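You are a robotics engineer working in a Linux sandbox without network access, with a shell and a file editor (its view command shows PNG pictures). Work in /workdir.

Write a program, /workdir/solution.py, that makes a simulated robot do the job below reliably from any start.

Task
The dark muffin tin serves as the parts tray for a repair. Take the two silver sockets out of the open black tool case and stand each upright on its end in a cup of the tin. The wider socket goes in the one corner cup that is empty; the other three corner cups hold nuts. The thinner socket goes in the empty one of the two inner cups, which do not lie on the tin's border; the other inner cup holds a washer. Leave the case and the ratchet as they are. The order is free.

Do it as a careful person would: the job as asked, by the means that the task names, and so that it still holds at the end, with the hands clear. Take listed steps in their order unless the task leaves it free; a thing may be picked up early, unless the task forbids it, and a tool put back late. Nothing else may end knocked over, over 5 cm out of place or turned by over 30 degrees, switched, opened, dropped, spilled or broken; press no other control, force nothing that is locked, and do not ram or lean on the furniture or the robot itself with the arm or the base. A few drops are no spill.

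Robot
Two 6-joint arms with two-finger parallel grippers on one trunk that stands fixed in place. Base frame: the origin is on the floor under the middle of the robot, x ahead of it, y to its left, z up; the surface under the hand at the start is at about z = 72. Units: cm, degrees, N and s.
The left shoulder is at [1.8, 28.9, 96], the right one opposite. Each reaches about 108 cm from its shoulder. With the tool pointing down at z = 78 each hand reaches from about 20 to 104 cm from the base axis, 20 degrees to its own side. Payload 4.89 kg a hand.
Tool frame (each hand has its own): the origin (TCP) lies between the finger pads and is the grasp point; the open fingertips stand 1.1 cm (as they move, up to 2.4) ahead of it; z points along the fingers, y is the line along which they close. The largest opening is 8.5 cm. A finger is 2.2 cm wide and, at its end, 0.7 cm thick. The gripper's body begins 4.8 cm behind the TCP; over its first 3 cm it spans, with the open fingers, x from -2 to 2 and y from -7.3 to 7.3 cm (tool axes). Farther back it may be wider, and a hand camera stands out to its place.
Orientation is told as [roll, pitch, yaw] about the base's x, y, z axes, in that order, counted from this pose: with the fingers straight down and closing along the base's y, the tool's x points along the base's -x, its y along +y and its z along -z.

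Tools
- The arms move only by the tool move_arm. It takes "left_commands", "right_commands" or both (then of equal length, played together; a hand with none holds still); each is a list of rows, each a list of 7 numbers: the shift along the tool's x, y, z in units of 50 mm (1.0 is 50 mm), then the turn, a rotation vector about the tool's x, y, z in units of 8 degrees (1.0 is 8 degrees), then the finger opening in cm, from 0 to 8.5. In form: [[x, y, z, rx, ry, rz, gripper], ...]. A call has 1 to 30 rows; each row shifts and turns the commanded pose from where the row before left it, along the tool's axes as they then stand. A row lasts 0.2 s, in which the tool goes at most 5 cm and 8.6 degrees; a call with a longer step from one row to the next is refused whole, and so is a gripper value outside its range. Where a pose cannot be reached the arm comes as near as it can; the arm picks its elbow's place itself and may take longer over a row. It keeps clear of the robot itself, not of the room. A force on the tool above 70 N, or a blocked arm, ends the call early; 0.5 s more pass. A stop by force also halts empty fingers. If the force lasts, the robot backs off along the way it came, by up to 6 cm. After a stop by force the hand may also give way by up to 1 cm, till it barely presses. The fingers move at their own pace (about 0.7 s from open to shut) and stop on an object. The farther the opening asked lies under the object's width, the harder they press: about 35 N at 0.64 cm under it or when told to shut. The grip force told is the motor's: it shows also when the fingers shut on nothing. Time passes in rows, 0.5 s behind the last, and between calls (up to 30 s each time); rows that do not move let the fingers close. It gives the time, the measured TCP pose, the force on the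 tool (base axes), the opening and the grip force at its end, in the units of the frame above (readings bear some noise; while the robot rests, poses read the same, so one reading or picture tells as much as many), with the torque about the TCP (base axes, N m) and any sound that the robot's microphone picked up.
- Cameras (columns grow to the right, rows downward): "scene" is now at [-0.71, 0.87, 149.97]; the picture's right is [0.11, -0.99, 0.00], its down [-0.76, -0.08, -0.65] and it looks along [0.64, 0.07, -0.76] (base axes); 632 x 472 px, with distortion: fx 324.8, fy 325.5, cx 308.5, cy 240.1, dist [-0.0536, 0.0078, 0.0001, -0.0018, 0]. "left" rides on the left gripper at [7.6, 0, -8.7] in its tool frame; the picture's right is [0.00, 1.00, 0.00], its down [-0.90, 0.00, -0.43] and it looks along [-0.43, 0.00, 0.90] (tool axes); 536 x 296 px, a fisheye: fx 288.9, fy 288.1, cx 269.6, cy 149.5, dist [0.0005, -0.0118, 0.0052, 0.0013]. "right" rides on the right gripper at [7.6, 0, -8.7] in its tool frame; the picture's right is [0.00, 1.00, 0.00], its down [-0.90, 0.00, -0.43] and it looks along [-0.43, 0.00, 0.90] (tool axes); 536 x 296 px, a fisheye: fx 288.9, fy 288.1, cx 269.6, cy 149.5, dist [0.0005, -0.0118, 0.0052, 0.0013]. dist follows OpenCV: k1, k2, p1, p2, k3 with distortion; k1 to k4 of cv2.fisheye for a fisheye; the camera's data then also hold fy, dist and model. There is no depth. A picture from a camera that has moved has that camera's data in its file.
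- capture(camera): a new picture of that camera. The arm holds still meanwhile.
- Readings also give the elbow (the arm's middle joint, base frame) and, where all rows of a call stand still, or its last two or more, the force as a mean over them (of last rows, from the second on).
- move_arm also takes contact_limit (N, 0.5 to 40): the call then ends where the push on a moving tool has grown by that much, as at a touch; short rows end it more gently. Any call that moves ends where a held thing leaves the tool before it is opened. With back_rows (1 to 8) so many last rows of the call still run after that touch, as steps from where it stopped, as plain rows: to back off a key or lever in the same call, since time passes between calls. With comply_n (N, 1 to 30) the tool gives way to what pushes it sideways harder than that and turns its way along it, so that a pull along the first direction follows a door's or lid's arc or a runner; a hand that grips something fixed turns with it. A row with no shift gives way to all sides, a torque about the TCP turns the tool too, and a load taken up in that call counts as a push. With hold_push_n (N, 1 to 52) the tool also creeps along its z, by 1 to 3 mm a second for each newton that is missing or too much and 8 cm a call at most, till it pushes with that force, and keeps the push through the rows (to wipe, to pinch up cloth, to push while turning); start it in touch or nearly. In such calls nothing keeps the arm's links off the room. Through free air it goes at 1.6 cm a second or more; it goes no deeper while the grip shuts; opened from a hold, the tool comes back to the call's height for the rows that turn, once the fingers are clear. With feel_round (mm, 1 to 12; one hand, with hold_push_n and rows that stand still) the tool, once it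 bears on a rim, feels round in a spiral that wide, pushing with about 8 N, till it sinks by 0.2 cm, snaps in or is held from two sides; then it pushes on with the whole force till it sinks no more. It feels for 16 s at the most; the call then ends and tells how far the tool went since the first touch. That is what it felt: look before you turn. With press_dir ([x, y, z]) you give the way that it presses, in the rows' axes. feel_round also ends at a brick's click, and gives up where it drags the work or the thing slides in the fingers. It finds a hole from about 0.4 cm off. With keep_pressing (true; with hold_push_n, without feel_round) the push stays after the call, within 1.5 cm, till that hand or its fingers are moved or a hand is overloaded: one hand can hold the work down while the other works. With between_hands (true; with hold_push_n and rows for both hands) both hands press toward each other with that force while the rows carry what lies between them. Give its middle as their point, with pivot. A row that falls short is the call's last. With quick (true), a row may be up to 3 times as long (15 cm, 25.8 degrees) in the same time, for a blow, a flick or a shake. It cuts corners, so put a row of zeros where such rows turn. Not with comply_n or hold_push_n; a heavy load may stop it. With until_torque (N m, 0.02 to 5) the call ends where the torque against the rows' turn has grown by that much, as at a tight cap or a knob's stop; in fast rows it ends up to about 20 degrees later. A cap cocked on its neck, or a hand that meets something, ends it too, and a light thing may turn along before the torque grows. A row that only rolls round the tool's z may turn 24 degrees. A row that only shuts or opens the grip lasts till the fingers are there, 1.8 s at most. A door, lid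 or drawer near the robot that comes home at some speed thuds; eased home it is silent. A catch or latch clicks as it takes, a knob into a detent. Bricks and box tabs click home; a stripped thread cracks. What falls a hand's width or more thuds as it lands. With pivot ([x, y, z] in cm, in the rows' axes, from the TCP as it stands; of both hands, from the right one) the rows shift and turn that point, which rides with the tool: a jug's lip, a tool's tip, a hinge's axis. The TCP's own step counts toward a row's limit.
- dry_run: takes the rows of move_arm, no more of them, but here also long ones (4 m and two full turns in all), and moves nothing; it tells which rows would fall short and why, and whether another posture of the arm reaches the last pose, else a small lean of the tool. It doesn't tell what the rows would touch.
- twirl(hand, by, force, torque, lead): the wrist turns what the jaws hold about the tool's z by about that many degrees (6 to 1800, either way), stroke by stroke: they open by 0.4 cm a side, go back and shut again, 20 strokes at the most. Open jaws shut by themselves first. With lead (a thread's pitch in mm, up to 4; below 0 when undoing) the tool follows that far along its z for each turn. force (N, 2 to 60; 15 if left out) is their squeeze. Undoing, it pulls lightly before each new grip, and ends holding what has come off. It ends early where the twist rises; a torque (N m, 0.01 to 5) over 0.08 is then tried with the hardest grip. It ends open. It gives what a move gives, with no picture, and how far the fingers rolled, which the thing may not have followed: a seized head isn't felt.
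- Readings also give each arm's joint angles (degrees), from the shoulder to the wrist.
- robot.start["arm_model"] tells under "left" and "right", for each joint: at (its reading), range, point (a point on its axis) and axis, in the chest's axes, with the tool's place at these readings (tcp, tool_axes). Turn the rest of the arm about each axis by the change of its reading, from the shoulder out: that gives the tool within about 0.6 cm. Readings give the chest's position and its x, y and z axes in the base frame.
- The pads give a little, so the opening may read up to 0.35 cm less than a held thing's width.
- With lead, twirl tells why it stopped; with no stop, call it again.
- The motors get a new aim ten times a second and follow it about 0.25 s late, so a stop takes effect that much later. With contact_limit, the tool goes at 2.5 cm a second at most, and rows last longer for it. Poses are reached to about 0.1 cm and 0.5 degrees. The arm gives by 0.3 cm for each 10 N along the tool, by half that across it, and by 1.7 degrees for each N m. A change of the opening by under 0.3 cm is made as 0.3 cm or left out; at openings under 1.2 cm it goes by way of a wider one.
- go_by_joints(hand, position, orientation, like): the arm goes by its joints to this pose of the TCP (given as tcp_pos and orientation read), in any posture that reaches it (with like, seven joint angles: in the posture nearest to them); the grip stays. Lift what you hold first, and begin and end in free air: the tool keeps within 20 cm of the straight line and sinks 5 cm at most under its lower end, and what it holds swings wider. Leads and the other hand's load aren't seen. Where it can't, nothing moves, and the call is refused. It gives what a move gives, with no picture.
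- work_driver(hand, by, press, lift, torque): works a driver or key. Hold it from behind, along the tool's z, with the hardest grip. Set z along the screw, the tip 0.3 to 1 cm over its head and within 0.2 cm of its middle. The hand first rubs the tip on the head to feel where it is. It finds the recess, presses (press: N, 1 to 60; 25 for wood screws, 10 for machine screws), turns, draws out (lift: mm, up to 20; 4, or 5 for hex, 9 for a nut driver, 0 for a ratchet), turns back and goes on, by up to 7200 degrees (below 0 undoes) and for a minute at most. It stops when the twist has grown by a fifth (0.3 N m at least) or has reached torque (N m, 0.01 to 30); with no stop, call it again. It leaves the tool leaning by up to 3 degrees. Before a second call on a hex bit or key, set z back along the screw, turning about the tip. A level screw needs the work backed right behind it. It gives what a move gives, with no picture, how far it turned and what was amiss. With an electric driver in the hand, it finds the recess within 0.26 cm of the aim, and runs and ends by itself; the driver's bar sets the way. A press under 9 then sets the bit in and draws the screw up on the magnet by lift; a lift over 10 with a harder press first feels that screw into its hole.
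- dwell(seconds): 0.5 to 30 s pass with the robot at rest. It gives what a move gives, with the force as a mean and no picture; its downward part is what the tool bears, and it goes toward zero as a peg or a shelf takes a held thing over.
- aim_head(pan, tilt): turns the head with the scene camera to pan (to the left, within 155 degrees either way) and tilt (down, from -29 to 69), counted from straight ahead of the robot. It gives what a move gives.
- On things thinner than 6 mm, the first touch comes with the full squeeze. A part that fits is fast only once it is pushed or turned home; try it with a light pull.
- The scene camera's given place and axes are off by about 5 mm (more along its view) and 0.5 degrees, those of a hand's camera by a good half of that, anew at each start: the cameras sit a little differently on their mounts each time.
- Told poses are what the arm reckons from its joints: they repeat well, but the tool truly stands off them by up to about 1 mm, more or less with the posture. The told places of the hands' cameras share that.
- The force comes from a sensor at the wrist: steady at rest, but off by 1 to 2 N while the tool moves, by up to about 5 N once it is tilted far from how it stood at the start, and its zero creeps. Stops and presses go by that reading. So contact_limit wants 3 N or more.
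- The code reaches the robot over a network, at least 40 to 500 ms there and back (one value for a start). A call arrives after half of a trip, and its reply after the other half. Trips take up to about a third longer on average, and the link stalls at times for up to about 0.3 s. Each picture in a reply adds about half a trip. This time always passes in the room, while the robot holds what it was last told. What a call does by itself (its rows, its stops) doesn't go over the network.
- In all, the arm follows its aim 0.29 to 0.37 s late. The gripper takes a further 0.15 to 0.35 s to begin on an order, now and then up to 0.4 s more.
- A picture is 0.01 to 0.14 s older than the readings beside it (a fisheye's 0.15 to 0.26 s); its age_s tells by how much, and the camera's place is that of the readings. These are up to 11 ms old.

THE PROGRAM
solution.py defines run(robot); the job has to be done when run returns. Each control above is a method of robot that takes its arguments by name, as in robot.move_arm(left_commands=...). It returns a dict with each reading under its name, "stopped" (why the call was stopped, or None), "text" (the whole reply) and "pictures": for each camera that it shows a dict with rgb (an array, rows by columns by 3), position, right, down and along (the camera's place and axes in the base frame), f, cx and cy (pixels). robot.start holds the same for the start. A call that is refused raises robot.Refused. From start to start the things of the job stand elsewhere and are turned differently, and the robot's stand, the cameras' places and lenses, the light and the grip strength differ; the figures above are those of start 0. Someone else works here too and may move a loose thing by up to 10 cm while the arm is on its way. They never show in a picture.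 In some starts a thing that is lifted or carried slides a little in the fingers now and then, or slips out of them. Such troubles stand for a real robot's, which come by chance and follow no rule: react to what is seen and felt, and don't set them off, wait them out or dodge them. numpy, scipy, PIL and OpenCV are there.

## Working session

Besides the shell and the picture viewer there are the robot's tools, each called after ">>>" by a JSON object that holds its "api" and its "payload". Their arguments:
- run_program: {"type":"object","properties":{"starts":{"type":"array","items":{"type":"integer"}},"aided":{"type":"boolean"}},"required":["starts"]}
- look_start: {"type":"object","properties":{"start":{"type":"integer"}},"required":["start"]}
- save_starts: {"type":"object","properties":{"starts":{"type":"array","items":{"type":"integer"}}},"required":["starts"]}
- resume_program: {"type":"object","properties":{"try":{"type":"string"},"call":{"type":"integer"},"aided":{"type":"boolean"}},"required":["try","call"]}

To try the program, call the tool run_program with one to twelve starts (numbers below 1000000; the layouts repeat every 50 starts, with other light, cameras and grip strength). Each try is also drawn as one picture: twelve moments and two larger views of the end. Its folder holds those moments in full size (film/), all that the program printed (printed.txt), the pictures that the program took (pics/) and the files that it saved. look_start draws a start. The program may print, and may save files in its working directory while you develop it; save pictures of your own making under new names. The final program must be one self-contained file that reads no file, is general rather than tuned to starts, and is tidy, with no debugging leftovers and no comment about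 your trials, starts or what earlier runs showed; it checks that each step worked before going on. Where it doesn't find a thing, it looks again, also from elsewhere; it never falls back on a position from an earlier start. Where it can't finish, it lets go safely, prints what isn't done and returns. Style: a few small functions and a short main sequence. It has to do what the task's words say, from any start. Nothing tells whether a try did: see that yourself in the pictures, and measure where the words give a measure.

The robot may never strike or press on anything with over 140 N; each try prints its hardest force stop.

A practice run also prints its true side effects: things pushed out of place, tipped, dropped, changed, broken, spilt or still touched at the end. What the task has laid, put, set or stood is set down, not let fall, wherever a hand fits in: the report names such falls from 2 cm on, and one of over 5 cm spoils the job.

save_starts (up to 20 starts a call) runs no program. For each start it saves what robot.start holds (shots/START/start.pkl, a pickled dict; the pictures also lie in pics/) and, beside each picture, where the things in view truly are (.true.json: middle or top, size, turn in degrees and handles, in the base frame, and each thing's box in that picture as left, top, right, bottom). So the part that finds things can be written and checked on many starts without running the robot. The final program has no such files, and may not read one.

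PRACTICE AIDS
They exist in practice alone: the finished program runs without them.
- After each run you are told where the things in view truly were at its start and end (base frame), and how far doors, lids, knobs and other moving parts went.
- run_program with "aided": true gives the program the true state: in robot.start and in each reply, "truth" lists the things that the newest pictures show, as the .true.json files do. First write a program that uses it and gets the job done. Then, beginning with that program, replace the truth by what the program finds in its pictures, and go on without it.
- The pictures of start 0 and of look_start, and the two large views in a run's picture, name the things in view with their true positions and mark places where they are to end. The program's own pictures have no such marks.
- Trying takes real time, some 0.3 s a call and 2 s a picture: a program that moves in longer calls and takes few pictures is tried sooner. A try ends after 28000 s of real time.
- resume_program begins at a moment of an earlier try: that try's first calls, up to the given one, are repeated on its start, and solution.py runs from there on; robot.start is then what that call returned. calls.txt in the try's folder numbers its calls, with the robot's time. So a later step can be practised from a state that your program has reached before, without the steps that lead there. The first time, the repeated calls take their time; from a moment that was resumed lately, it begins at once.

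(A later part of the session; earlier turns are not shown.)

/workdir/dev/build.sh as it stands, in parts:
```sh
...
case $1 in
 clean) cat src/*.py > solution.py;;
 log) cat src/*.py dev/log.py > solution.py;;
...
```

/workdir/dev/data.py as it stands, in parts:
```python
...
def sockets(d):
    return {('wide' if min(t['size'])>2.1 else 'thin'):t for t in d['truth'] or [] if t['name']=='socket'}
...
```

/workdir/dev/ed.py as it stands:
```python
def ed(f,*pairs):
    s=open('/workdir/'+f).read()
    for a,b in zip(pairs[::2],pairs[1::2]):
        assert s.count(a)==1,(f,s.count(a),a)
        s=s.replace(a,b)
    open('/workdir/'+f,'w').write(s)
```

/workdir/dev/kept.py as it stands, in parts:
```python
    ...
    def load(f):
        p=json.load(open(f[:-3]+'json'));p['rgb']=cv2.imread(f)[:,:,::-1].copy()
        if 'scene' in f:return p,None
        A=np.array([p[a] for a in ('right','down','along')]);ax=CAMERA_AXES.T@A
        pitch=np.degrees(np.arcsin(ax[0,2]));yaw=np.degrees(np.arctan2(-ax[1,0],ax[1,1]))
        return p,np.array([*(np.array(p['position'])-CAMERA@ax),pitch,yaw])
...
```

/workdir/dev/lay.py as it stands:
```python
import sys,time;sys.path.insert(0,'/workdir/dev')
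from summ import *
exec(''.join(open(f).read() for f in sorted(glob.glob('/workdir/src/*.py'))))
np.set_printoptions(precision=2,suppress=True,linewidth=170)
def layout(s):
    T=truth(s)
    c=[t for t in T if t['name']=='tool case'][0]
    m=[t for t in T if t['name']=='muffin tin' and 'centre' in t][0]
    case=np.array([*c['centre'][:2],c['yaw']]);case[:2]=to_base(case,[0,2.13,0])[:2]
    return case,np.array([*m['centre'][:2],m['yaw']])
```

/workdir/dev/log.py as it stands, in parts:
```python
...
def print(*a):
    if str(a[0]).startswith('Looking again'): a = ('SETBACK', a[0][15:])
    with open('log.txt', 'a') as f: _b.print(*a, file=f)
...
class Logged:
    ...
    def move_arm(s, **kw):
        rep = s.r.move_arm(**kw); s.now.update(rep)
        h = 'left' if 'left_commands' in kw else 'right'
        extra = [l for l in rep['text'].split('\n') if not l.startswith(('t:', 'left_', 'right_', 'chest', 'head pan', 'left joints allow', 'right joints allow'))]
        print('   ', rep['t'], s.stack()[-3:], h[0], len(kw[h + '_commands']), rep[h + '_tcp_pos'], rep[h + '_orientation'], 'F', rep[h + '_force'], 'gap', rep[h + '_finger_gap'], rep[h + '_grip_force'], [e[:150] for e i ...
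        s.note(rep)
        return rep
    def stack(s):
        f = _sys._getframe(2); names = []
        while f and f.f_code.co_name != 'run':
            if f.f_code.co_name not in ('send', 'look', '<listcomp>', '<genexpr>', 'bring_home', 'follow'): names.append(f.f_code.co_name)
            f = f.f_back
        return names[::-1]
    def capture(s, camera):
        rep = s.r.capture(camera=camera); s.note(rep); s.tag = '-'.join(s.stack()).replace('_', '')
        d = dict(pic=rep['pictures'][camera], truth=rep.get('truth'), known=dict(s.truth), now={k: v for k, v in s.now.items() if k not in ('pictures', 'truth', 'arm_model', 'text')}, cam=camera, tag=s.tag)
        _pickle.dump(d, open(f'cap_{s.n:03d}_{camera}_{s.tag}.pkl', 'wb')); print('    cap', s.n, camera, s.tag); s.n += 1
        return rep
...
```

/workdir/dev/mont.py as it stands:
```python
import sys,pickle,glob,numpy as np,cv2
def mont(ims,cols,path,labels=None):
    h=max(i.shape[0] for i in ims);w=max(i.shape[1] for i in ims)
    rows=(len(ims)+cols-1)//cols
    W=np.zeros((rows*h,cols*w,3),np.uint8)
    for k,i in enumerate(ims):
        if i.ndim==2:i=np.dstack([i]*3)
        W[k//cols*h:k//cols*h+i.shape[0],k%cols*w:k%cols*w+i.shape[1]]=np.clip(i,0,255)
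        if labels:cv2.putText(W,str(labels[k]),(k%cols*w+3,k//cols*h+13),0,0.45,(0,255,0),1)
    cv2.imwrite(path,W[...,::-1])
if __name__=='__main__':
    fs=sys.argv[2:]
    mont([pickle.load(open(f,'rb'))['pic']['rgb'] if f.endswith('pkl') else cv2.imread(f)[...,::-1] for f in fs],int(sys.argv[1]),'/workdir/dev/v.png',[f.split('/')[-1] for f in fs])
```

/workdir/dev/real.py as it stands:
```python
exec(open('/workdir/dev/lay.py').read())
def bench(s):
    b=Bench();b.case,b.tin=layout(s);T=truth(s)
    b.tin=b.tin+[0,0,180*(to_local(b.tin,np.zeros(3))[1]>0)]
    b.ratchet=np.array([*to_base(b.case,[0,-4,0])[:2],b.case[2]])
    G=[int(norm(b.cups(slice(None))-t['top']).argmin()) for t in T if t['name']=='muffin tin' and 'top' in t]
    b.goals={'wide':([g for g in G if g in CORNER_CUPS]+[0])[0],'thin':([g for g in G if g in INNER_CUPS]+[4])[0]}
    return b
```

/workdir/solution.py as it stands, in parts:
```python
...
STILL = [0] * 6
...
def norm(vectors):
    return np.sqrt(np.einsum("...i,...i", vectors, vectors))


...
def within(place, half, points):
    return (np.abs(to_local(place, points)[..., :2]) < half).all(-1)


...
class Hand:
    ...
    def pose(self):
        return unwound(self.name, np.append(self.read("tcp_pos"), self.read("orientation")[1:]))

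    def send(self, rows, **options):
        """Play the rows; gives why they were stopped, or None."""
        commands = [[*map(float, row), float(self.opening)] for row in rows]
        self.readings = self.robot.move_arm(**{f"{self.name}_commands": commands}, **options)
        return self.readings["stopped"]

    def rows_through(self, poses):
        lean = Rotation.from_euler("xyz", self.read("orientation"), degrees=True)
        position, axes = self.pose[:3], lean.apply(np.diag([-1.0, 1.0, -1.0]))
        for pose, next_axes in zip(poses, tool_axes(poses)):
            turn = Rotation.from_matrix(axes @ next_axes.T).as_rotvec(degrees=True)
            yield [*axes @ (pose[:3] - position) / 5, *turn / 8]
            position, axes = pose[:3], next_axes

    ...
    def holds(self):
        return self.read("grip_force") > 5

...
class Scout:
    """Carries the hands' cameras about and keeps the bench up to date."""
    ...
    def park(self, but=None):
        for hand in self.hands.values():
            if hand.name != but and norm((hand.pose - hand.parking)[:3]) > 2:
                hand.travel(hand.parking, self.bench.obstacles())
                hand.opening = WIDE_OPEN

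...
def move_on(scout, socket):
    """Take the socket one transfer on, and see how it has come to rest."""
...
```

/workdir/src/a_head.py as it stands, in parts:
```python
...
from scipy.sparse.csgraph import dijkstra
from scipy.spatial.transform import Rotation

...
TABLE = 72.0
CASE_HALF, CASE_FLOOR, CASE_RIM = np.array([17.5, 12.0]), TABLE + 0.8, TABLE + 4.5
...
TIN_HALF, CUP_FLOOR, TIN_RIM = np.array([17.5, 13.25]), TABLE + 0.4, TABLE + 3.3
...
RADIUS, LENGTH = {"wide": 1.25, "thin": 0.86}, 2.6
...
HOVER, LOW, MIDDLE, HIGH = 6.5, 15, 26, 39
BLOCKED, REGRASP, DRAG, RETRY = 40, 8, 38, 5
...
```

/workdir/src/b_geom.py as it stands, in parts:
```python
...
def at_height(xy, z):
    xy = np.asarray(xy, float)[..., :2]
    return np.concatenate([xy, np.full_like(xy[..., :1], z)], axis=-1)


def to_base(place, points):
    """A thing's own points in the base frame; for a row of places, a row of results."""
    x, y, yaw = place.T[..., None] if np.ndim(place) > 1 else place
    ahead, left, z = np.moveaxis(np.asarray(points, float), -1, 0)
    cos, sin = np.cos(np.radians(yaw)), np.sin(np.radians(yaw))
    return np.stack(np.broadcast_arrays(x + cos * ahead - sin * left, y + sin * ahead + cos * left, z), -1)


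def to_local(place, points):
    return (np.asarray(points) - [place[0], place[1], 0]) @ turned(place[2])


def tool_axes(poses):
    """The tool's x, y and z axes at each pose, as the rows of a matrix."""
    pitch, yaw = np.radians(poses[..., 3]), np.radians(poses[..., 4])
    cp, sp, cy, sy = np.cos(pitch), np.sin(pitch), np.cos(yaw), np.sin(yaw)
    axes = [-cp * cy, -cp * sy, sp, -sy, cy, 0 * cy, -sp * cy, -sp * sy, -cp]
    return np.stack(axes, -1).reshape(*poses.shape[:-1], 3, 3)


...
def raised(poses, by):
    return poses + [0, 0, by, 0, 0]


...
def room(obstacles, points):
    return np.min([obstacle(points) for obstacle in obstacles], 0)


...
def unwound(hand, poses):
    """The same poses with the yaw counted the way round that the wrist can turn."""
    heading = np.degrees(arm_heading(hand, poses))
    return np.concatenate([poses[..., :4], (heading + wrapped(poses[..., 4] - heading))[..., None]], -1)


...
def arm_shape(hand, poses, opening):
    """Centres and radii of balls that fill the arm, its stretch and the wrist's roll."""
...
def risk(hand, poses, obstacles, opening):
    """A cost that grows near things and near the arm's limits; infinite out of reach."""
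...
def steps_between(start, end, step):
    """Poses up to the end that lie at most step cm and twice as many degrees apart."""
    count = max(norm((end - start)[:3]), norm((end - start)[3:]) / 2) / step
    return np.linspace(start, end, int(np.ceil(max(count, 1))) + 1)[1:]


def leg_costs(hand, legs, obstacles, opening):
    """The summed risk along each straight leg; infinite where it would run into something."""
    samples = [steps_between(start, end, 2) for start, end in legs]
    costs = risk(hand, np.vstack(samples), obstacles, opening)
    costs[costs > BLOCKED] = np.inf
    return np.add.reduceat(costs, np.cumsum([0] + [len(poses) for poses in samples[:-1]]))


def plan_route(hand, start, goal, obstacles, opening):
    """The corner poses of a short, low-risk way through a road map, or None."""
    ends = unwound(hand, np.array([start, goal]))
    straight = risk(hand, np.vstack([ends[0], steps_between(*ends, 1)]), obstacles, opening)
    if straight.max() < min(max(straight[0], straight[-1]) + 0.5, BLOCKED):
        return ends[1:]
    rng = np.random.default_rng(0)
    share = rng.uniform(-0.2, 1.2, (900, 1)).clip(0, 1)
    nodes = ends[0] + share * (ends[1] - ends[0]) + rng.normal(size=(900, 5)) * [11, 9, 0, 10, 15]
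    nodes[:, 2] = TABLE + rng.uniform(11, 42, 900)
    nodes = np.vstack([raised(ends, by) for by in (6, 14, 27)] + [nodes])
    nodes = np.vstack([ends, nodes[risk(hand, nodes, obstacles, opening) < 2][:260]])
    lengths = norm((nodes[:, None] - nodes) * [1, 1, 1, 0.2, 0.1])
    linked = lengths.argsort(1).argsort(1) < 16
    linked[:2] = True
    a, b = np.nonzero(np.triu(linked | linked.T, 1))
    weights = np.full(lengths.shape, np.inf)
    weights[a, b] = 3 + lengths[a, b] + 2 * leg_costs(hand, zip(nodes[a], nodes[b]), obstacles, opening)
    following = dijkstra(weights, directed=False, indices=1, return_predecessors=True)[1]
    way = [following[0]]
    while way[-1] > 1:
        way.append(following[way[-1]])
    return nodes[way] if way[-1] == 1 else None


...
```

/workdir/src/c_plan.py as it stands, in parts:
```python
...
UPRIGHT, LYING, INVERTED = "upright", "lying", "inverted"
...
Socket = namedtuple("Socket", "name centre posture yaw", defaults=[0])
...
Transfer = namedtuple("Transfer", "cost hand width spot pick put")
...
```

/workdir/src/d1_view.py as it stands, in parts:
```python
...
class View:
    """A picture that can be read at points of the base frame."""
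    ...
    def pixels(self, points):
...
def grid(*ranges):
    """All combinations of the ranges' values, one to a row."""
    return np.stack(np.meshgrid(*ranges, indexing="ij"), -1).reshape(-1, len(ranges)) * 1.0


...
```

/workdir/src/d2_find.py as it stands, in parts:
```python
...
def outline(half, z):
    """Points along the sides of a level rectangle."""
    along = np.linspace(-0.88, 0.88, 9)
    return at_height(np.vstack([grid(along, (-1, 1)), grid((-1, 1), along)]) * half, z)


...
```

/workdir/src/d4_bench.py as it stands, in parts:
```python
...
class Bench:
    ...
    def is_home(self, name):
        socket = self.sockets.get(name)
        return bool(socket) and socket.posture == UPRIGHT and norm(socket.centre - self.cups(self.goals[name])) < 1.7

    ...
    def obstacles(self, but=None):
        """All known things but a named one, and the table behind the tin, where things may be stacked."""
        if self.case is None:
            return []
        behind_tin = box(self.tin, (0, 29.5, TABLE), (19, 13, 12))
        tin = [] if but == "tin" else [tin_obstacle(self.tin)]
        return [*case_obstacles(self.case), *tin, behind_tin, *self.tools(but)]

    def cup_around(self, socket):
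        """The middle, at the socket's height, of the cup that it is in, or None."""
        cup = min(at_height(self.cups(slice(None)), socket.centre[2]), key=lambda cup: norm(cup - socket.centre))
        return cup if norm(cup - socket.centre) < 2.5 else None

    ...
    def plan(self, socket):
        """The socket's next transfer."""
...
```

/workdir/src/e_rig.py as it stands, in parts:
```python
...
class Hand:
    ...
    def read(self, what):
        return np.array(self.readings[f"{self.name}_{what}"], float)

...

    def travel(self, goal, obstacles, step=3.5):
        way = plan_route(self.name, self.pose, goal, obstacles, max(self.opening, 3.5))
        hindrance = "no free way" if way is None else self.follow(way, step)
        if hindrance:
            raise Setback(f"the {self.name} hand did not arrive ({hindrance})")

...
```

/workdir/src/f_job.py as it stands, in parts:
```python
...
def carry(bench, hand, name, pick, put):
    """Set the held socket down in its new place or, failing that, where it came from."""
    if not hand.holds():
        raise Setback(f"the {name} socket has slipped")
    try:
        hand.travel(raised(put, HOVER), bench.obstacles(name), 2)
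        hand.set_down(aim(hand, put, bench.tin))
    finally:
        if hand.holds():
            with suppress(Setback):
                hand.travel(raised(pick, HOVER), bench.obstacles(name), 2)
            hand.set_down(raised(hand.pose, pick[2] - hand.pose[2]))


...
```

View /workdir/dev/w.png

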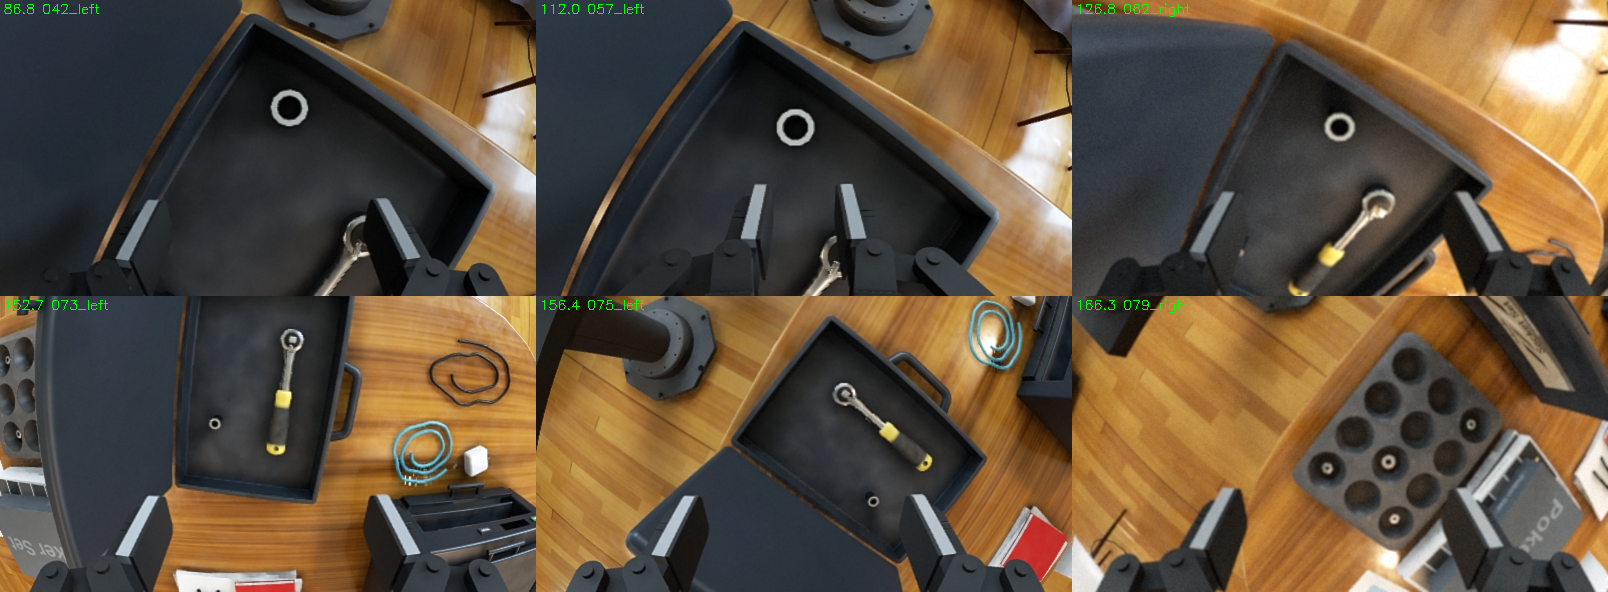

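```bash
cd /workdir && ls src dev | tr '\n' ' '; cat dev/summ.py | cut -c1-200 | head -20; cat > dev/t56.py <<'E'
exec(open('/workdir/dev/real.py').read())
import multiprocessing as mp,pickle
def one(s):
    b=bench(s);out=[]
    for n,loc in (('wide',(13,6)),('thin',(-6,6))):
        b.sockets[n]=Socket(n,to_base(b.case,[*loc,CASE_FLOOR+1.3]),UPRIGHT)
    for n in RADIUS:
        for k in range(4):
            if b.is_home(n):break
            T=b.plan(b.sockets[n]);out.append((s,n,T._asdict(),{m:x._asdict() for m,x in b.sockets.items()}))
            b.sockets[n]=Socket(n,T.put[:3]+T.spot@tool_axes(T.put),UPRIGHT)
    return out
if __name__=='__main__':
    b=bench(26);print([to_local(b.case,np.array(p)) for p in ([63.2,3.8,74.1],[82,1.1,74.1])])
    t=time.time();R=sum(mp.Pool(2).map(one,range(50),1),[]);pickle.dump(R,open('dev/carries.pkl','wb'));print(len(R),time.time()-t)
E
python dev/t56.py
```

```text
dev: a_head_old.py aided.py b_geom_old.py base.py brief.py build.sh c_plan_old.py c_plan_old2.py clean_022.py clean_027.py clean_031.py clean_036.py clean_037.py clean_038.py data.py deep.py drop.py ed.py ends.py feas.py feas2.py feas3.py kept.py kin0.py lay.py lid.py log.py m0.png m10.png m20.png miss.py mont.py pics.py plantest.py probe.py real.py rect.py resume.py stress.py summ.py summ2.py t1.py t10.py t11.py t12.py t13.py t14.py t15.py t16.py t17.py t18.py t19.py t2.py t20.py t21.py t3.py t30.py t31.py t32.py t33.py t34.py t35.py t36.py t37.py t38.py t39.py t4.py t40.py t41.py t42.py t43.py t44.py t45.py t46.py t47.py t48.py t49.py t5.py t50.py t51.py t52.py t53.py t54.py t55.py t6.py t7.py t8.py t9.py track.py track2.py v.png v1.png v2.png w.png  src: a_head.py b_geom.py c_plan.py d1_view.py d2_find.py d3_sock.py d4_bench.py e_rig.py f_job.py import json,pickle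,sys,glob,numpy as np
def truth(s):
    out=[];seen=set()
    for f in sorted(glob.glob(f'/workdir/shots/{s}/pics/*.true.json')):
        for t in json.load(open(f))['things']:
            k=(t['name'],tuple(t.get('centre',t.get('top'))))
            if k not in seen:
                seen.add(k);out.append(t)
    return out
if __name__=='__main__':
  for s in map(int,sys.argv[1:]):
    d=pickle.load(open(f'shots/{s}/start.pkl','rb'))
    print('==',s,d['left_tcp_pos'],d['right_tcp_pos'],d['head pan, tilt'],d['chest position'],d['left_orientation'])
    for t in truth(s):
        if t['name'] in('nut','washer'):continue
        print('  ',t['name'],t.get('centre',t.get('top')),t.get('size'),t.get('yaw'),t.get('tilt'),t.get('foot_top_z',''),t.get('now',''),t.get('pivot',''))
[array([13.1 ,  5.97, 74.1 ]), array([-5.89,  6.03, 74.1 ])]
123 182.58833527565002
```

```bash
cd /workdir && cat > dev/t57.py <<'E'
exec(open('/workdir/dev/real.py').read())
import multiprocessing as mp,pickle
from mont import mont
from scipy.spatial import ConvexHull
R=pickle.load(open('dev/carries.pkl','rb'))
def one(r):
    s,n,T,S=r;T=Transfer(**T);b=bench(s);b.sockets={m:Socket(**x) for m,x in S.items()}
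    a=unwound(T.hand,raised(T.pick,HOVER));t=time.time()
    way=plan_route(T.hand,a,raised(T.put,HOVER),b.obstacles(n),3.5,*([b.overhang()] if hasattr(b,'overhang') else []));t=time.time()-t
    C=np.vstack([a,way]);P=np.vstack([steps_between(p,q,1) for p,q in zip(C,C[1:])]);X=P[:,:3]+T.spot@tool_axes(P)
    H=ConvexHull(np.vstack([to_base(p,grid((-1,1),(-1,1),0)*[*h,0]) for p,h in ((b.case,CASE_HALF),(b.tin,TIN_HALF))])[:,:2]).equations
    out=(X[:,:2]@H[:,:2].T+H[:,2]).max(1)
    c,rad,*_=arm_shape(T.hand,P,3.5)
    return s,n,T.hand,X,out.max(),X[:,2].max()-TABLE,len(P),(room(b.obstacles(n),c)-rad).min(),t
if __name__=='__main__':
    O=mp.Pool(2).map(one,R,1);O.sort(key=lambda o:-o[4]);pickle.dump(O,open('dev/routes_%s.pkl'%sys.argv[1],'wb'))
    for o in O[:16]:print(*o[:3],np.array(o[4:]))
    A=np.array([o[4:] for o in O]);print('mean',A.mean(0),'min',A.min(0),'max',A.max(0),[(A[:,0]>k).sum() for k in (-3,-2,0,2)])
    ims=[];lab=[]
    for s in (list(map(int,sys.argv[2:])) or list(dict.fromkeys(o[0] for o in O))[:8]):
        v=View(pickle.load(open(f'shots/{s}/start.pkl','rb'))['pictures']['scene'])
        G=grid(np.arange(125,35,-1/3),np.arange(50,-55,-1/3),TABLE);u,w=v.pixels(G)
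        im=cv2.remap(v.picture['rgb'],np.float32(u).reshape(270,-1),np.float32(w).reshape(270,-1),cv2.INTER_LINEAR)
        for o in O:
            if o[0]==s:cv2.polylines(im,[np.int32(np.stack([(50-o[3][:,1])*3,(125-o[3][:,0])*3],-1))],False,(0,255,0) if o[1]=='wide' else (0,255,255),1)
        ims.append(im);lab.append(str(s))
    mont(ims,4,'dev/v.png',lab)
E
python dev/t57.py old
```

```text
18 thin left [ 14.52  36.81 131.     1.71   0.3 ]
24 wide right [ 13.97  33.81 153.     1.06   1.03]
12 wide left [13.93  9.05 73.    0.76  0.74]
46 wide left [  9.25  13.08 130.     0.77   0.91]
26 wide right [ 9.23 13.29 50.    1.43  0.57]
32 thin right [ 9.13 13.49 61.    0.86  0.64]
26 thin right [ 9.09 13.49 59.    0.48  0.54]
46 thin right [ 8.35 15.81 51.    0.64  0.48]
18 wide left [  8.06  13.11 115.     2.45   0.74]
27 wide left [ 8.   14.61 70.    1.04  0.75]
21 wide left [  7.7   11.66 118.     0.87   0.89]
38 thin right [ 7.12 15.74 55.    1.49  0.47]
38 wide left [ 7.04 14.69 79.    1.98  0.7 ]
0 thin left [ 6.61 11.57 66.    0.87  0.53]
27 thin left [  6.42  30.   120.     1.8    0.49]
21 thin left [ 6.4  16.84 74.    0.88  0.58]
mean [-3.83 11.06 46.91  2.91  0.18] min [-12.47   8.58   5.     0.48   0.  ] max [ 14.52  36.83 153.     4.16   1.03] [np.int64(21), np.int64(21), np.int64(21), np.int64(19)]
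```

View /workdir/dev/v.png

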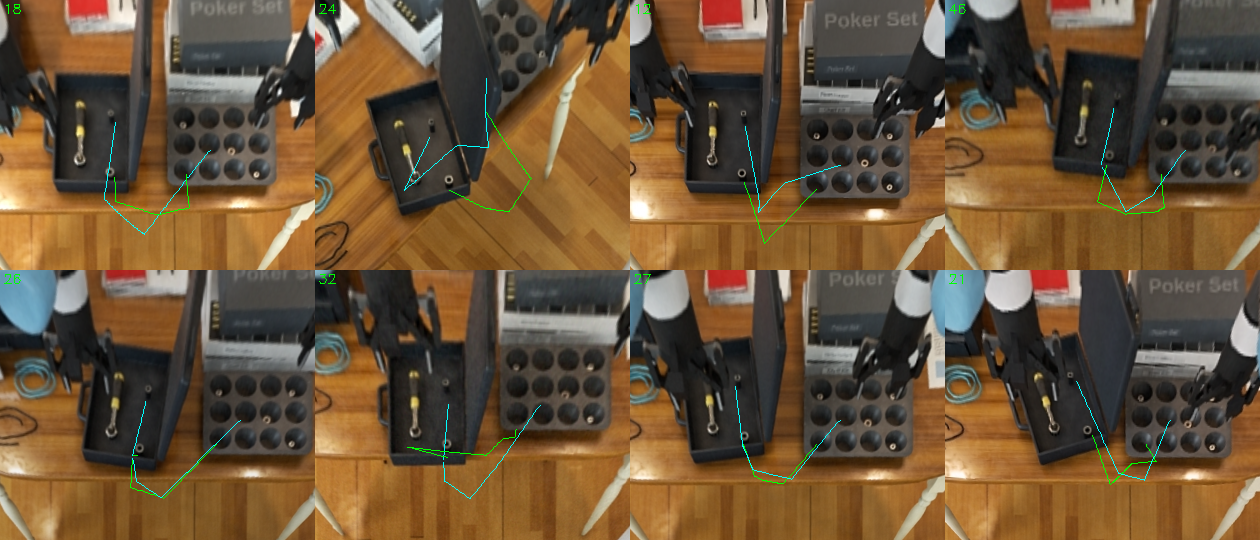

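```bash
cd /workdir && cat dev/ed.py dev/build.sh && python - <<'E'
exec(open('dev/ed.py').read())
ed('src/a_head.py','from scipy.spatial.transform','from scipy.spatial import ConvexHull\nfrom scipy.spatial.transform')
import glob
f=[f for f in glob.glob('src/*.py') if 'def leg_costs' in open(f).read()][0]
ed(f,'''def leg_costs(hand, legs, obstacles, opening):
    """The summed risk along each straight leg; infinite where it would run into something."""
    samples = [steps_between(start, end, 2) for start, end in legs]
    costs = risk(hand, np.vstack(samples), obstacles, opening)
    costs[costs > BLOCKED] = np.inf
''','''def leg_costs(hand, legs, obstacles, opening, burden):
    """The summed risk, to the arm and to its load, along each straight leg; infinite where it is blocked."""
    samples = [steps_between(start, end, 2) for start, end in legs]
    costs = risk(hand, np.vstack(samples), obstacles, opening)
    costs[costs > BLOCKED] = np.inf
    if burden:
        costs += burden(np.vstack(samples), obstacles)
''','def plan_route(hand, start, goal, obstacles, opening):','def plan_route(hand, start, goal, obstacles, opening, burden):',
'zip(nodes[a], nodes[b]), obstacles, opening)','zip(nodes[a], nodes[b]), obstacles, opening, burden)')
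ed('src/d4_bench.py','''    def cup_around(self''','''    def burden(self, poses, obstacles):
        """A cost where a held socket is near things, or not over the stretch of table that bears the case and tin."""
        rims = np.vstack([to_base(self.case, outline(CASE_HALF - 4, 0)), to_base(self.tin, outline(TIN_HALF - 4, 0))])
        held = poses[:, :3] + 2.2 * tool_axes(poses)[:, 2]
        beyond = (at_height(held, 1) @ ConvexHull(rims[:, :2]).equations.T).max(1)
        return 2 * np.maximum(beyond, 0) + 12 * np.exp(4 - 2 * room(obstacles, held))

    def cup_around(self''')
ed('src/e_rig.py','''    def travel(self, goal, obstacles, step=3.5):
        way = plan_route(self.name, self.pose, goal, obstacles, max(self.opening, 3.5))
''','''    def travel(self, goal, obstacles, step=3.5, burden=None):
        way = plan_route(self.name, self.pose, goal, obstacles, max(self.opening, 3.5), burden)
''')
ed('src/f_job.py','hand.travel(raised(put, HOVER), bench.obstacles(name), 2)','hand.travel(raised(put, HOVER), bench.obstacles(name), 2, bench.burden)',
'hand.travel(raised(pick, HOVER), bench.obstacles(name), 2)','hand.travel(raised(pick, HOVER), bench.obstacles(name), 2, bench.burden)')
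E
sed -i "s/\*(\[b.overhang()\] if hasattr(b,'overhang') else \[\])/b.burden/; s/.min(),t$/.min(),room(b.obstacles(n),X).min(),t/" dev/t57.py; python dev/t57.py new 18 24 12 46 26 32 27 21; python - <<'E'
import pickle,numpy as np
np.set_printoptions(precision=2,suppress=True)
for o in pickle.load(open('/workdir/dev/routes_new.pkl','rb')):
    if o[5]>14 or o[7]<1:print(*o[:3],np.array(o[4:]))
E
```

```text
def ed(f,*pairs):
    s=open('/workdir/'+f).read()
    for a,b in zip(pairs[::2],pairs[1::2]):
        assert s.count(a)==1,(f,s.count(a),a)
        s=s.replace(a,b)
    open('/workdir/'+f,'w').write(s)
cd /workdir
case $1 in
 clean) cat src/*.py > solution.py;;
 log) cat src/*.py dev/log.py > solution.py;;
 *) (cat src/*.py dev/log.py; sed "s/MODE_LIST/'$1'.split(',')/" dev/stress.py) > solution.py;;
esac
python -c "import solution"
18 thin left [ -2.99  38.02 153.     0.71   1.96   0.4 ]
26 wide left [-4.    8.6   5.    3.43  5.2   0.  ]
26 thin left [-4.    8.6  20.    3.7   5.2   0.01]
28 wide right [-4.   8.6 43.   3.9  5.2  0. ]
32 thin left [-4.    8.6  20.    3.27  5.2   0.  ]
32 thin right [-4.   37.97 82.    2.03  4.61  0.56]
24 thin left [-4.    8.6  21.    4.16  4.6   0.  ]
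32 wide left [-4.    8.6  25.    3.96  4.6   0.  ]
48 wide right [-4.   8.6 50.   3.8  5.2  0. ]
26 thin right [-4.02 35.13 77.    1.47  3.69  0.58]
28 wide right [-4.1   8.59 35.    3.63  3.92  0.  ]
48 wide right [-4.12  8.59 38.    3.64  3.93  0.  ]
0 thin left [-4.14 27.88 67.    1.18  5.75  0.53]
46 wide left [ -4.16  38.94 154.     0.77   3.53   0.87]
26 wide right [-4.24 35.04 80.    1.71  3.52  0.67]
24 thin right [ -4.27  35.21 167.     2.34   4.44   0.85]
mean [-5.99 14.   50.71  3.    4.34  0.2 ] min [-12.62   8.58   5.     0.56   1.17   0.  ] max [ -2.99  39.63 188.     4.16   6.17   1.01] [np.int64(1), np.int64(0), np.int64(0), np.int64(0)]
18 thin left [ -2.99  38.02 153.     0.71   1.96   0.4 ]
32 thin right [-4.   37.97 82.    2.03  4.61  0.56]
26 thin right [-4.02 35.13 77.    1.47  3.69  0.58]
0 thin left [-4.14 27.88 67.    1.18  5.75  0.53]
46 wide left [ -4.16  38.94 154.     0.77   3.53   0.87]
26 wide right [-4.24 35.04 80.    1.71  3.52  0.67]
24 thin right [ -4.27  35.21 167.     2.34   4.44   0.85]
12 thin left [ -4.53  37.92 181.     0.56   1.71   0.61]
32 wide right [-4.58 33.68 92.    2.37  3.91  0.79]
18 wide left [ -4.59  38.69 101.     2.36   5.13   0.74]
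21 wide left [ -4.77  38.94 147.     1.83   5.38   1.01]
38 thin right [-4.81 35.17 73.    1.68  3.72  0.66]
24 wide right [ -4.82  36.18 188.     1.64   4.     0.91]
15 wide left [ -4.83  23.73 121.     0.63   5.88   0.87]
12 wide left [ -4.92  39.63 101.     2.74   5.15   0.77]
37 wide left [-4.92 26.08 81.    1.42  5.88  0.82]
27 wide left [-4.97 38.53 81.    2.51  5.02  0.64]
29 wide left [ -5.08  38.94 152.     1.42   5.44   0.97]
23 wide left [-5.25 22.49 84.    2.97  5.88  0.86]
38 wide left [-5.41 39.33 95.    1.98  5.19  0.82]
46 thin right [-5.48 38.83 76.    1.64  3.37  0.57]
29 thin right [-6.2  35.99 75.    1.45  3.67  0.49]
27 thin left [ -6.35  37.83 175.     0.66   1.17   0.48]
21 thin left [-9.14 37.99 87.    1.51  4.18  0.59]
```

View /workdir/dev/v.png

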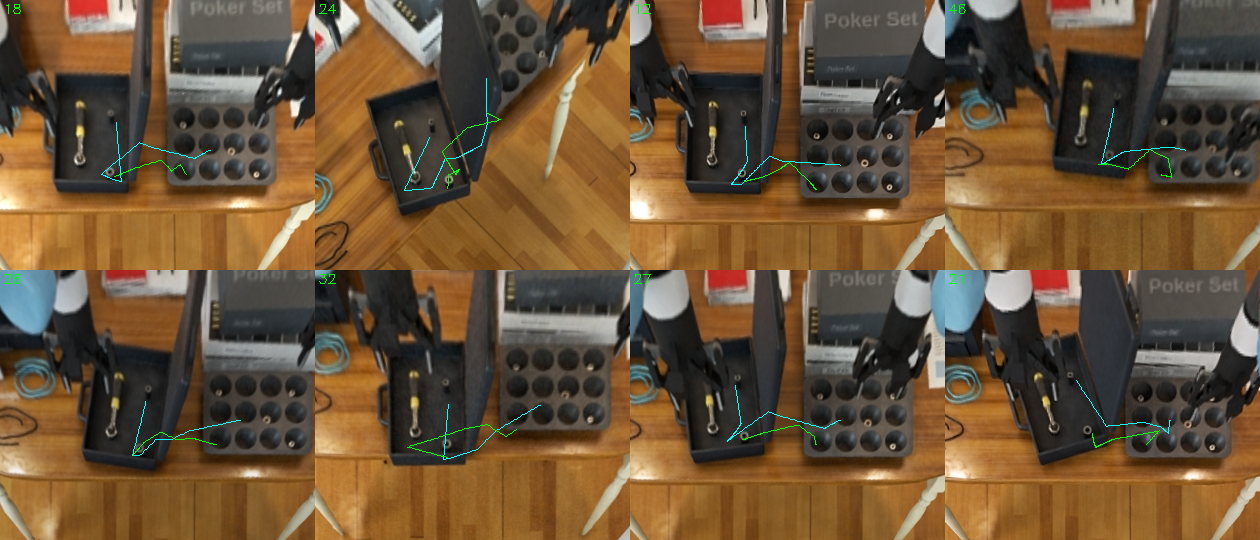

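```bash
cd /workdir && cat > dev/mkhigh.py <<'E'
exec(open('/workdir/dev/real.py').read())
L=[]
for s in (12,18,21,27,29,38,46,26,32):
    b=bench(s);L.append((b.case.tolist(),b.tin.tolist(),b.ratchet.tolist(),b.goals))
open('/workdir/solution.py','w').write(''.join(open(f).read() for f in sorted(glob.glob('/workdir/src/*.py')))+'\nL='+repr(L)+'''
class Dropped(Exception):pass
_carry=carry
def carry(bench,hand,name,pick,put):
    if not hand.holds():raise Dropped('slipped in lift')
    if not within(bench.tin,TIN_HALF,put[:3]):return _carry(bench,hand,name,pick,put)
    way=plan_route(hand.name,hand.pose,raised(put,HOVER),bench.obstacles(name),3.5,bench.burden)
    C=np.vstack([hand.pose,way]);P=np.vstack([steps_between(p,q,2) for p,q in zip(C,C[1:])])
    high=np.flatnonzero(P[:,2]>TABLE+20);k=RNG.choice(high);k=max(k-2,1)
    if k>20:
        if hand.send([*hand.rows_through(P[:k-12][-28:] if 0 else P[:min(k-12,28)]),STILL,STILL]):raise Dropped('slipped at %s'%hand.pose.round(1))
        d=min(k-12,28);P=P[d:];k-=d
    if k>22:
        if hand.send([*hand.rows_through(P[:min(k-12,28)]),STILL,STILL]):raise Dropped('slipped at %s'%hand.pose.round(1))
        d=min(k-12,28);P=P[d:];k-=d
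    k=min(k,23)
    rows=[[*map(float,r),float(hand.opening if i<k else 3.5)] for i,r in enumerate(hand.rows_through(P[:k+6]))]
    hand.opening=3.5;hand.readings=hand.robot.move_arm(**{hand.name+'_commands':rows})
    raise Dropped('let go near %s %s'%(P[min(k+1,len(P)-1)].round(0),hand.readings['stopped']))
def run(robot):
    global RNG
    c=[t for t in robot.start['truth'] if t['name']=='tool case'][0]
    scout=Scout(robot);b=scout.bench
    l=min(L,key=lambda l:norm(to_base(np.array(l[0]),[0,-2.13,0])[:2]-c['centre'][:2]))
    b.case,b.tin,b.ratchet=map(np.array,l[:3]);b.goals=l[3];RNG=np.random.default_rng(int(robot.start['pictures']['scene']['rgb'].sum()))
    for n,loc in (('wide',(13.1,6)),('thin',(-5.9,6))):b.sockets[n]=Socket(n,to_base(b.case,[*loc,CASE_FLOOR+1.3]),UPRIGHT)
    for n in RADIUS:
        for k in range(4):
            try:
                if n in b.sockets:move_on(scout,b.sockets[n])
            except Setback as e:pass
            except Dropped as e:
                print(n,e);b.sockets.pop(n,None);break
    scout.park()
    print([(t['centre'],t['size'][0],t.get('tilt')) for t in robot.capture(camera='scene')['truth'] if t['name']=='socket'])
''')
E
python dev/mkhigh.py && python -c "import solution"
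```

```text
(no output)
```

>>> {"api": "run_program", "payload": {"starts": [12,18,21,27,29,38], "aided": true}}

```text
start 12: the program ran to its end; ended at 97 s after 32 calls; force stops 0; side effects: none; picture: runs/039_start12/film.png
truly, at the start (base frame, cm): socket middle [64.3, 12.1, 74.1], turned 179.0 degrees; muffin tin top [61.7, -12.0, 72.4], turned -90.0 degrees; socket middle [83.3, 11.7, 74.1], turned 179.0 degrees; muffin tin top [70.0, -20.0, 72.4], turned -90.0 degrees; tool case middle [77.6, 19.9, 74.2], turned 179.0 degrees; ratchet middle [77.6, 21.8, 74.4], turned 179.0 degrees; nut middle [61.7, -36.0, 72.8], turned -90.0 degrees; muffin tin middle [70.0, -24.0, 73.6], turned -90.0 degrees; washer middle [70.0, -28.0, 72.5], turned -90.0 degrees; tool case lid middle [77.1, 2.5, 88.3], turned to 100.0 degrees (shut 0.0, open 100.0); nut middle [78.3, -36.0, 72.8], turned -90.0 degrees; nut middle [78.3, -12.0, 72.8], turned -90.0 degrees; charging cable middle [83.7, 48.7, 72.3]; printer cable middle [67.7, 59.3, 72.3]
truly, at the end (base frame, cm): socket middle [71.4, 10.0, 74.1], turned -47.0 degrees; muffin tin top [61.7, -12.0, 72.4], turned -90.0 degrees; socket middle [69.4, -11.9, 73.2], turned 65.0 degrees; muffin tin top [70.0, -20.0, 72.4], turned -90.0 degrees; tool case middle [77.6, 19.9, 74.2], turned 179.0 degrees; ratchet middle [77.6, 21.8, 74.4], turned 179.0 degrees
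truly, parts that move: tool case lid turns from 0 (shut) to 100 (open) degrees: 100 at the start, 100 to 100 on the way, 100 at the end; paper tray slides from 0 (shut) to 225 (open) mm: 0 at the start, 0 to 0 on the way, 0 at the end
wide let go near [ 69.   0. 112. -19. -96.] stopped in row 5 (left hand): the held thing left the tool; the commanded pose is now the measured one
thin let go near [  70.   -9.  110.   27. -130.] stopped in row 17 (left hand): the held thing left the tool; the commanded pose is now the measured one
[([71.4, 10.0, 74.1], 2.5, 180), ([69.4, -11.9, 73.2], 1.7, 90)]

start 18: the program crashed; ended at 84 s after 26 calls; force stops 0; side effects: socket is still touched; picture: runs/039_start18/film.png
truly, at the start (base frame, cm): socket middle [66.0, 11.9, 74.1], turned 178.0 degrees; muffin tin top [66.7, -12.0, 72.4], turned -90.0 degrees; socket middle [84.9, 11.4, 74.1], turned 178.0 degrees; muffin tin top [75.0, -20.0, 72.4], turned -90.0 degrees; tool case middle [79.3, 19.7, 74.2], turned 178.0 degrees; ratchet middle [79.3, 21.6, 74.4], turned 178.0 degrees; nut middle [66.7, -36.0, 72.8], turned -90.0 degrees; muffin tin middle [75.0, -24.0, 73.6], turned -90.0 degrees; washer middle [75.0, -28.0, 72.5], turned -90.0 degrees; nut middle [83.3, -36.0, 72.8], turned -90.0 degrees; tool case lid middle [78.8, 2.3, 88.3], turned to 100.0 degrees (shut 0.0, open 100.0)
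truly, at the end (base frame, cm): socket middle [70.8, 17.3, 74.0], turned 18.0 degrees; muffin tin top [66.7, -12.0, 72.4], turned -90.0 degrees; socket middle [91.8, 12.5, 80.6], turned 177.0 degrees; muffin tin top [75.0, -20.0, 72.4], turned -90.0 degrees; tool case middle [79.3, 19.7, 74.2], turned 178.0 degrees; ratchet middle [79.3, 21.6, 74.4], turned 178.0 degrees; tool case lid middle [78.8, 2.3, 88.3], turned to 100.0 degrees (shut 0.0, open 100.0); notebook middle [126.0, 19.0, 74.5], turned -86.0 degrees; pen middle [126.8, 8.0, 74.5], turned -90.0 degrees; paper stack middle [127.0, 12.0, 73.5], turned -94.0 degrees; charging cable middle [88.7, 48.7, 72.3]; paper stack middle [127.0, 12.0, 72.5], turned -87.0 degrees; pen middle [126.8, 4.4, 74.5], turned -82.0 degrees; poker set box middle [105.0, -25.5, 81.6], turned -88.0 degrees; photo frames box middle [105.0, -25.5, 77.1], turned -92.0 degrees; muffin tin middle [75.0, -24.0, 73.6], turned -90.0 degrees
truly, parts that move: tool case lid turns from 0 (shut) to 100 (open) degrees: 100 at the start, 100 to 100 on the way, 100 at the end; test page button slides from 0 (shut) to 2 (open) mm: -0 at the start, -0 to -0 on the way, -0 at the end
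wide let go near [  67.   11.   90.  -27. -137.] None
Traceback (most recent call last):
  File "solution.py", line 1203, in run
    if n in b.sockets:move_on(scout,b.sockets[n])
                      ~~~~~~~^^^^^^^^^^^^^^^^^^^^
  File "solution.py", line 1140, in move_on
    carry(scout.bench, hand, socket.name, pick, transfer.put)
    ~~~~~^^^^^^^^^^^^^^^^^^^^^^^^^^^^^^^^^^^^^^^^^^^^^^^^^^^^
  File "solution.py", line 1181, in carry
    C=np.vstack([hand.pose,way]);P=np.vstack([steps_between(p,q,2) for p,q in zip(C,C[1:])])
ValueError: all the input array dimensions except for the concatenation axis must match exactly, but along dimension 1, the array at index 0 has size 5 and the array at index 1 has size 1

start 21: the program ran to its end; ended at 67 s after 21 calls; force stops 0; side effects: socket was dropped, not set down; picture: runs/039_start21/film.png
truly, at the start (base frame, cm): socket middle [70.3, 0.9, 74.1], turned -163.0 degrees; muffin tin top [66.7, -17.0, 72.4], turned -90.0 degrees; socket middle [88.5, 6.5, 74.1], turned -163.0 degrees; muffin tin top [75.0, -25.0, 72.4], turned -90.0 degrees; tool case middle [80.5, 12.5, 74.2], turned -163.0 degrees; ratchet middle [79.9, 14.3, 74.4], turned -163.0 degrees; nut middle [66.7, -41.0, 72.8], turned -90.0 degrees; muffin tin middle [75.0, -29.0, 73.6], turned -90.0 degrees; washer middle [75.0, -33.0, 72.5], turned -90.0 degrees; nut middle [83.3, -41.0, 72.8], turned -90.0 degrees; nut middle [83.3, -17.0, 72.8], turned -90.0 degrees; tool case lid middle [85.5, -4.2, 88.3], turned to 100.0 degrees (shut 0.0, open 100.0)
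truly, at the end (base frame, cm): socket middle [77.1, 2.6, 74.0], turned 55.0 degrees; muffin tin top [66.7, -17.0, 72.4], turned -90.0 degrees; socket middle [74.8, -17.6, 73.2], turned -158.0 degrees; muffin tin top [75.0, -25.0, 72.4], turned -90.0 degrees; tool case middle [80.5, 12.5, 74.2], turned -163.0 degrees; ratchet middle [79.9, 14.3, 74.4], turned -163.0 degrees
truly, parts that move: tool case lid turns from 0 (shut) to 100 (open) degrees: 100 at the start, 100 to 100 on the way, 100 at the end
wide slipped in lift
thin let go near [ 71. -24.  95. -27. -21.] None
[([77.1, 2.6, 74.0], 2.5, 90), ([74.8, -17.6, 73.2], 1.7, 90)]

start 27: the program ran to its end; ended at 73 s after 22 calls; force stops 0; side effects: socket was dropped, not set down; socket was dropped, not set down; picture: runs/039_start27/film.png
truly, at the start (base frame, cm): socket middle [68.2, 12.6, 74.1], turned -173.0 degrees; muffin tin top [66.7, -12.0, 72.4], turned -90.0 degrees; socket middle [87.1, 14.9, 74.1], turned -173.0 degrees; muffin tin top [75.0, -20.0, 72.4], turned -90.0 degrees; tool case middle [80.2, 22.3, 74.2], turned -173.0 degrees; ratchet middle [80.0, 24.2, 74.4], turned -173.0 degrees; muffin tin middle [75.0, -24.0, 73.6], turned -90.0 degrees; nut middle [66.7, -36.0, 72.8], turned -90.0 degrees; washer middle [75.0, -28.0, 72.5], turned -90.0 degrees; nut middle [83.3, -12.0, 72.8], turned -90.0 degrees; nut middle [83.3, -36.0, 72.8], turned -90.0 degrees; tool case lid middle [82.3, 5.0, 88.3], turned to 100.0 degrees (shut 0.0, open 100.0)
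truly, at the end (base frame, cm): socket middle [83.7, -29.0, 73.6], turned 124.0 degrees; muffin tin top [66.7, -12.0, 72.4], turned -90.0 degrees; socket middle [66.4, -18.7, 73.7], turned 170.0 degrees; muffin tin top [75.0, -20.0, 72.4], turned -90.0 degrees; tool case middle [80.2, 22.3, 74.2], turned -173.0 degrees; ratchet middle [80.0, 24.2, 74.4], turned -173.0 degrees
truly, parts that move: tool case lid turns from 0 (shut) to 100 (open) degrees: 100 at the start, 99.8 to 100 on the way, 99.8 at the end; paper tray slides from 0 (shut) to 225 (open) mm: 0 at the start, 0 to 0 on the way, 0 at the end
wide let go near [ 73.  -3. 110.  20.  86.] None
thin let go near [  76.    1.  108.   39. -125.] None
[([83.7, -29.0, 73.6], 2.5, 90), ([66.4, -18.7, 73.7], 1.7, 180)]

start 29: the program ran to its end; ended at 116 s after 39 calls; force stops 0; side effects: none; picture: runs/039_start29/film.png
truly, at the start (base frame, cm): socket middle [73.2, 2.1, 74.1], turned -172.0 degrees; muffin tin top [71.7, -17.0, 72.4], turned -90.0 degrees; socket middle [92.1, 4.6, 74.1], turned -172.0 degrees; muffin tin top [80.0, -25.0, 72.4], turned -90.0 degrees; tool case middle [85.1, 11.9, 74.2], turned -172.0 degrees; ratchet middle [84.9, 13.7, 74.4], turned -172.0 degrees; nut middle [71.7, -41.0, 72.8], turned -90.0 degrees; tool case lid middle [87.4, -5.4, 88.3], turned to 100.0 degrees (shut 0.0, open 100.0); muffin tin middle [80.0, -29.0, 73.6], turned -90.0 degrees; washer middle [80.0, -33.0, 72.5], turned -90.0 degrees; nut middle [88.3, -41.0, 72.8], turned -90.0 degrees
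truly, at the end (base frame, cm): socket middle [81.3, 5.4, 74.1], turned -172.0 degrees; muffin tin top [71.7, -17.0, 72.4], turned -90.0 degrees; socket middle [70.8, -5.8, 72.8], turned 68.0 degrees; muffin tin top [80.0, -25.0, 72.4], turned -90.0 degrees; tool case middle [85.1, 11.9, 74.2], turned -172.0 degrees; ratchet middle [84.9, 13.8, 74.4], turned -172.0 degrees
truly, parts that move: tool case lid turns from 0 (shut) to 100 (open) degrees: 100 at the start, 100 to 100 on the way, 100 at the end; test page button slides from 0 (shut) to 2 (open) mm: -0 at the start, -0 to -0 on the way, -0 at the end
thin let go near [ 79. -15. 106.   9. 158.] None
[([81.3, 5.4, 74.1], 2.5, 0), ([70.8, -5.8, 72.8], 1.7, 90)]

start 38: the program ran to its end; ended at 153 s after 49 calls; force stops 0; side effects: none; picture: runs/039_start38/film.png
truly, at the start (base frame, cm): socket middle [71.4, 16.2, 74.1], turned -171.0 degrees; muffin tin top [76.7, -7.0, 72.4], turned -90.0 degrees; socket middle [90.1, 19.0, 74.1], turned -171.0 degrees; muffin tin top [85.0, -15.0, 72.4], turned -90.0 degrees; tool case middle [83.1, 26.2, 74.2], turned -171.0 degrees; ratchet middle [82.8, 28.0, 74.4], turned -171.0 degrees; nut middle [76.7, -31.0, 72.8], turned -90.0 degrees; muffin tin middle [85.0, -19.0, 73.6], turned -90.0 degrees; washer middle [85.0, -23.0, 72.5], turned -90.0 degrees; tool case lid middle [85.7, 8.9, 88.3], turned to 100.0 degrees (shut 0.0, open 100.0); nut middle [93.3, -31.0, 72.8], turned -90.0 degrees; nut middle [93.3, -7.0, 72.8], turned -90.0 degrees
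truly, at the end (base frame, cm): socket middle [80.6, 19.2, 74.0], turned 177.0 degrees; muffin tin top [76.7, -7.0, 72.4], turned -90.0 degrees; socket middle [83.1, 14.0, 73.6], turned 82.0 degrees; muffin tin top [85.0, -15.0, 72.4], turned -90.0 degrees; tool case middle [83.1, 26.2, 74.2], turned -171.0 degrees; ratchet middle [82.8, 28.0, 74.4], turned -171.0 degrees
truly, parts that move: tool case lid turns from 0 (shut) to 100 (open) degrees: 100 at the start, 100 to 100 on the way, 100 at the end
wide slipped in lift
thin let go near [ 74.  17.  96. -32.  12.] None
[([80.6, 19.2, 74.0], 2.5, 90), ([83.1, 14.0, 73.6], 1.7, 90)]
```

```bash
cd /workdir && cp solution.py dev/high.py && cp dev/clean_038.py solution.py
```

```text
(no output)
```

```bash
cd /workdir && cat > dev/t58.py <<'E'
exec(open('/workdir/dev/real.py').read())
import multiprocessing as mp,pickle
def one(k):
    rng=np.random.default_rng(k);s=[12,18,21,27,29,38,46,26,32,24,0,15,37,23][k%14];b=bench(s);out=[];n=['wide','thin'][k//14%2]
    while True:
        p=to_base(b.case,[rng.uniform(-14,14),rng.uniform(-3,9),CASE_FLOOR+1.3])
        if room(b.obstacles(),p)>2:break
    if k==15:p=np.array([91.8,12.5,74.1])
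    b.sockets[n]=Socket(n,p,UPRIGHT)
    for k in range(3):
        if b.is_home(n):break
        try:T=b.plan(b.sockets[n])
        except Setback:break
        if T.width:out.append((s,n,T._asdict(),{m:x._asdict() for m,x in b.sockets.items()}))
        b.sockets[n]=Socket(n,T.put[:3]+T.spot@tool_axes(T.put),UPRIGHT)
    return out
if __name__=='__main__':
    R=sum(mp.Pool(2).map(one,range(84),1),[]);pickle.dump(R,open('dev/carries2.pkl','wb'));print(len(R))
E
python dev/t58.py; cat > dev/t59.py <<'E'
exec(open('/workdir/dev/t57.py').read().split("if __name__")[0])
R=[r for r in R if r[0] in (12,18,21,27,29,38,46,26,32,24,0,15,37,23)]+pickle.load(open('dev/carries2.pkl','rb'))
def safe(r):
    try:return one(r)
    except ValueError:return None
if __name__=='__main__':
    O=mp.Pool(2).map(safe,R,1)
    for r,o in zip(R,O):
        if o is None or o[4]>-1:print(r[0],r[1],r[2]['hand'],r[2]['pick'].round(),r[2]['put'].round(),o and np.array(o[4:]))
    A=np.array([o[4:] for o in O if o]);print(len(O),len(A),'mean',A.mean(0),'min',A.min(0),'max',A.max(0),'tight',(A[:,3]<.7).sum(),(A[:,4]<2.2).sum())
E
python dev/t59.py
```

```text
111
18 thin left [ 91.  13.  76.  45. 135.] [  74.  -21.   75.   45. -145.] None
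18 thin left [ 92.  11.  76.  45. 135.] [  74.  -21.   75.   45. -145.] [ 15.16  36.48 200.     1.71   5.09   0.49]
15 thin left [84. 12. 76. 45. 65.] [  79.  -25.   75.   45. -170.] [ 11.45  35.08 170.     0.94   3.1    0.31]
147 146 mean [-5.34 25.93 72.51  2.27  4.42  0.39] min [-13.25   8.58   5.     0.56   1.17   0.  ] max [ 15.16  39.82 200.     4.45   6.8    1.01] tight 3 3
```

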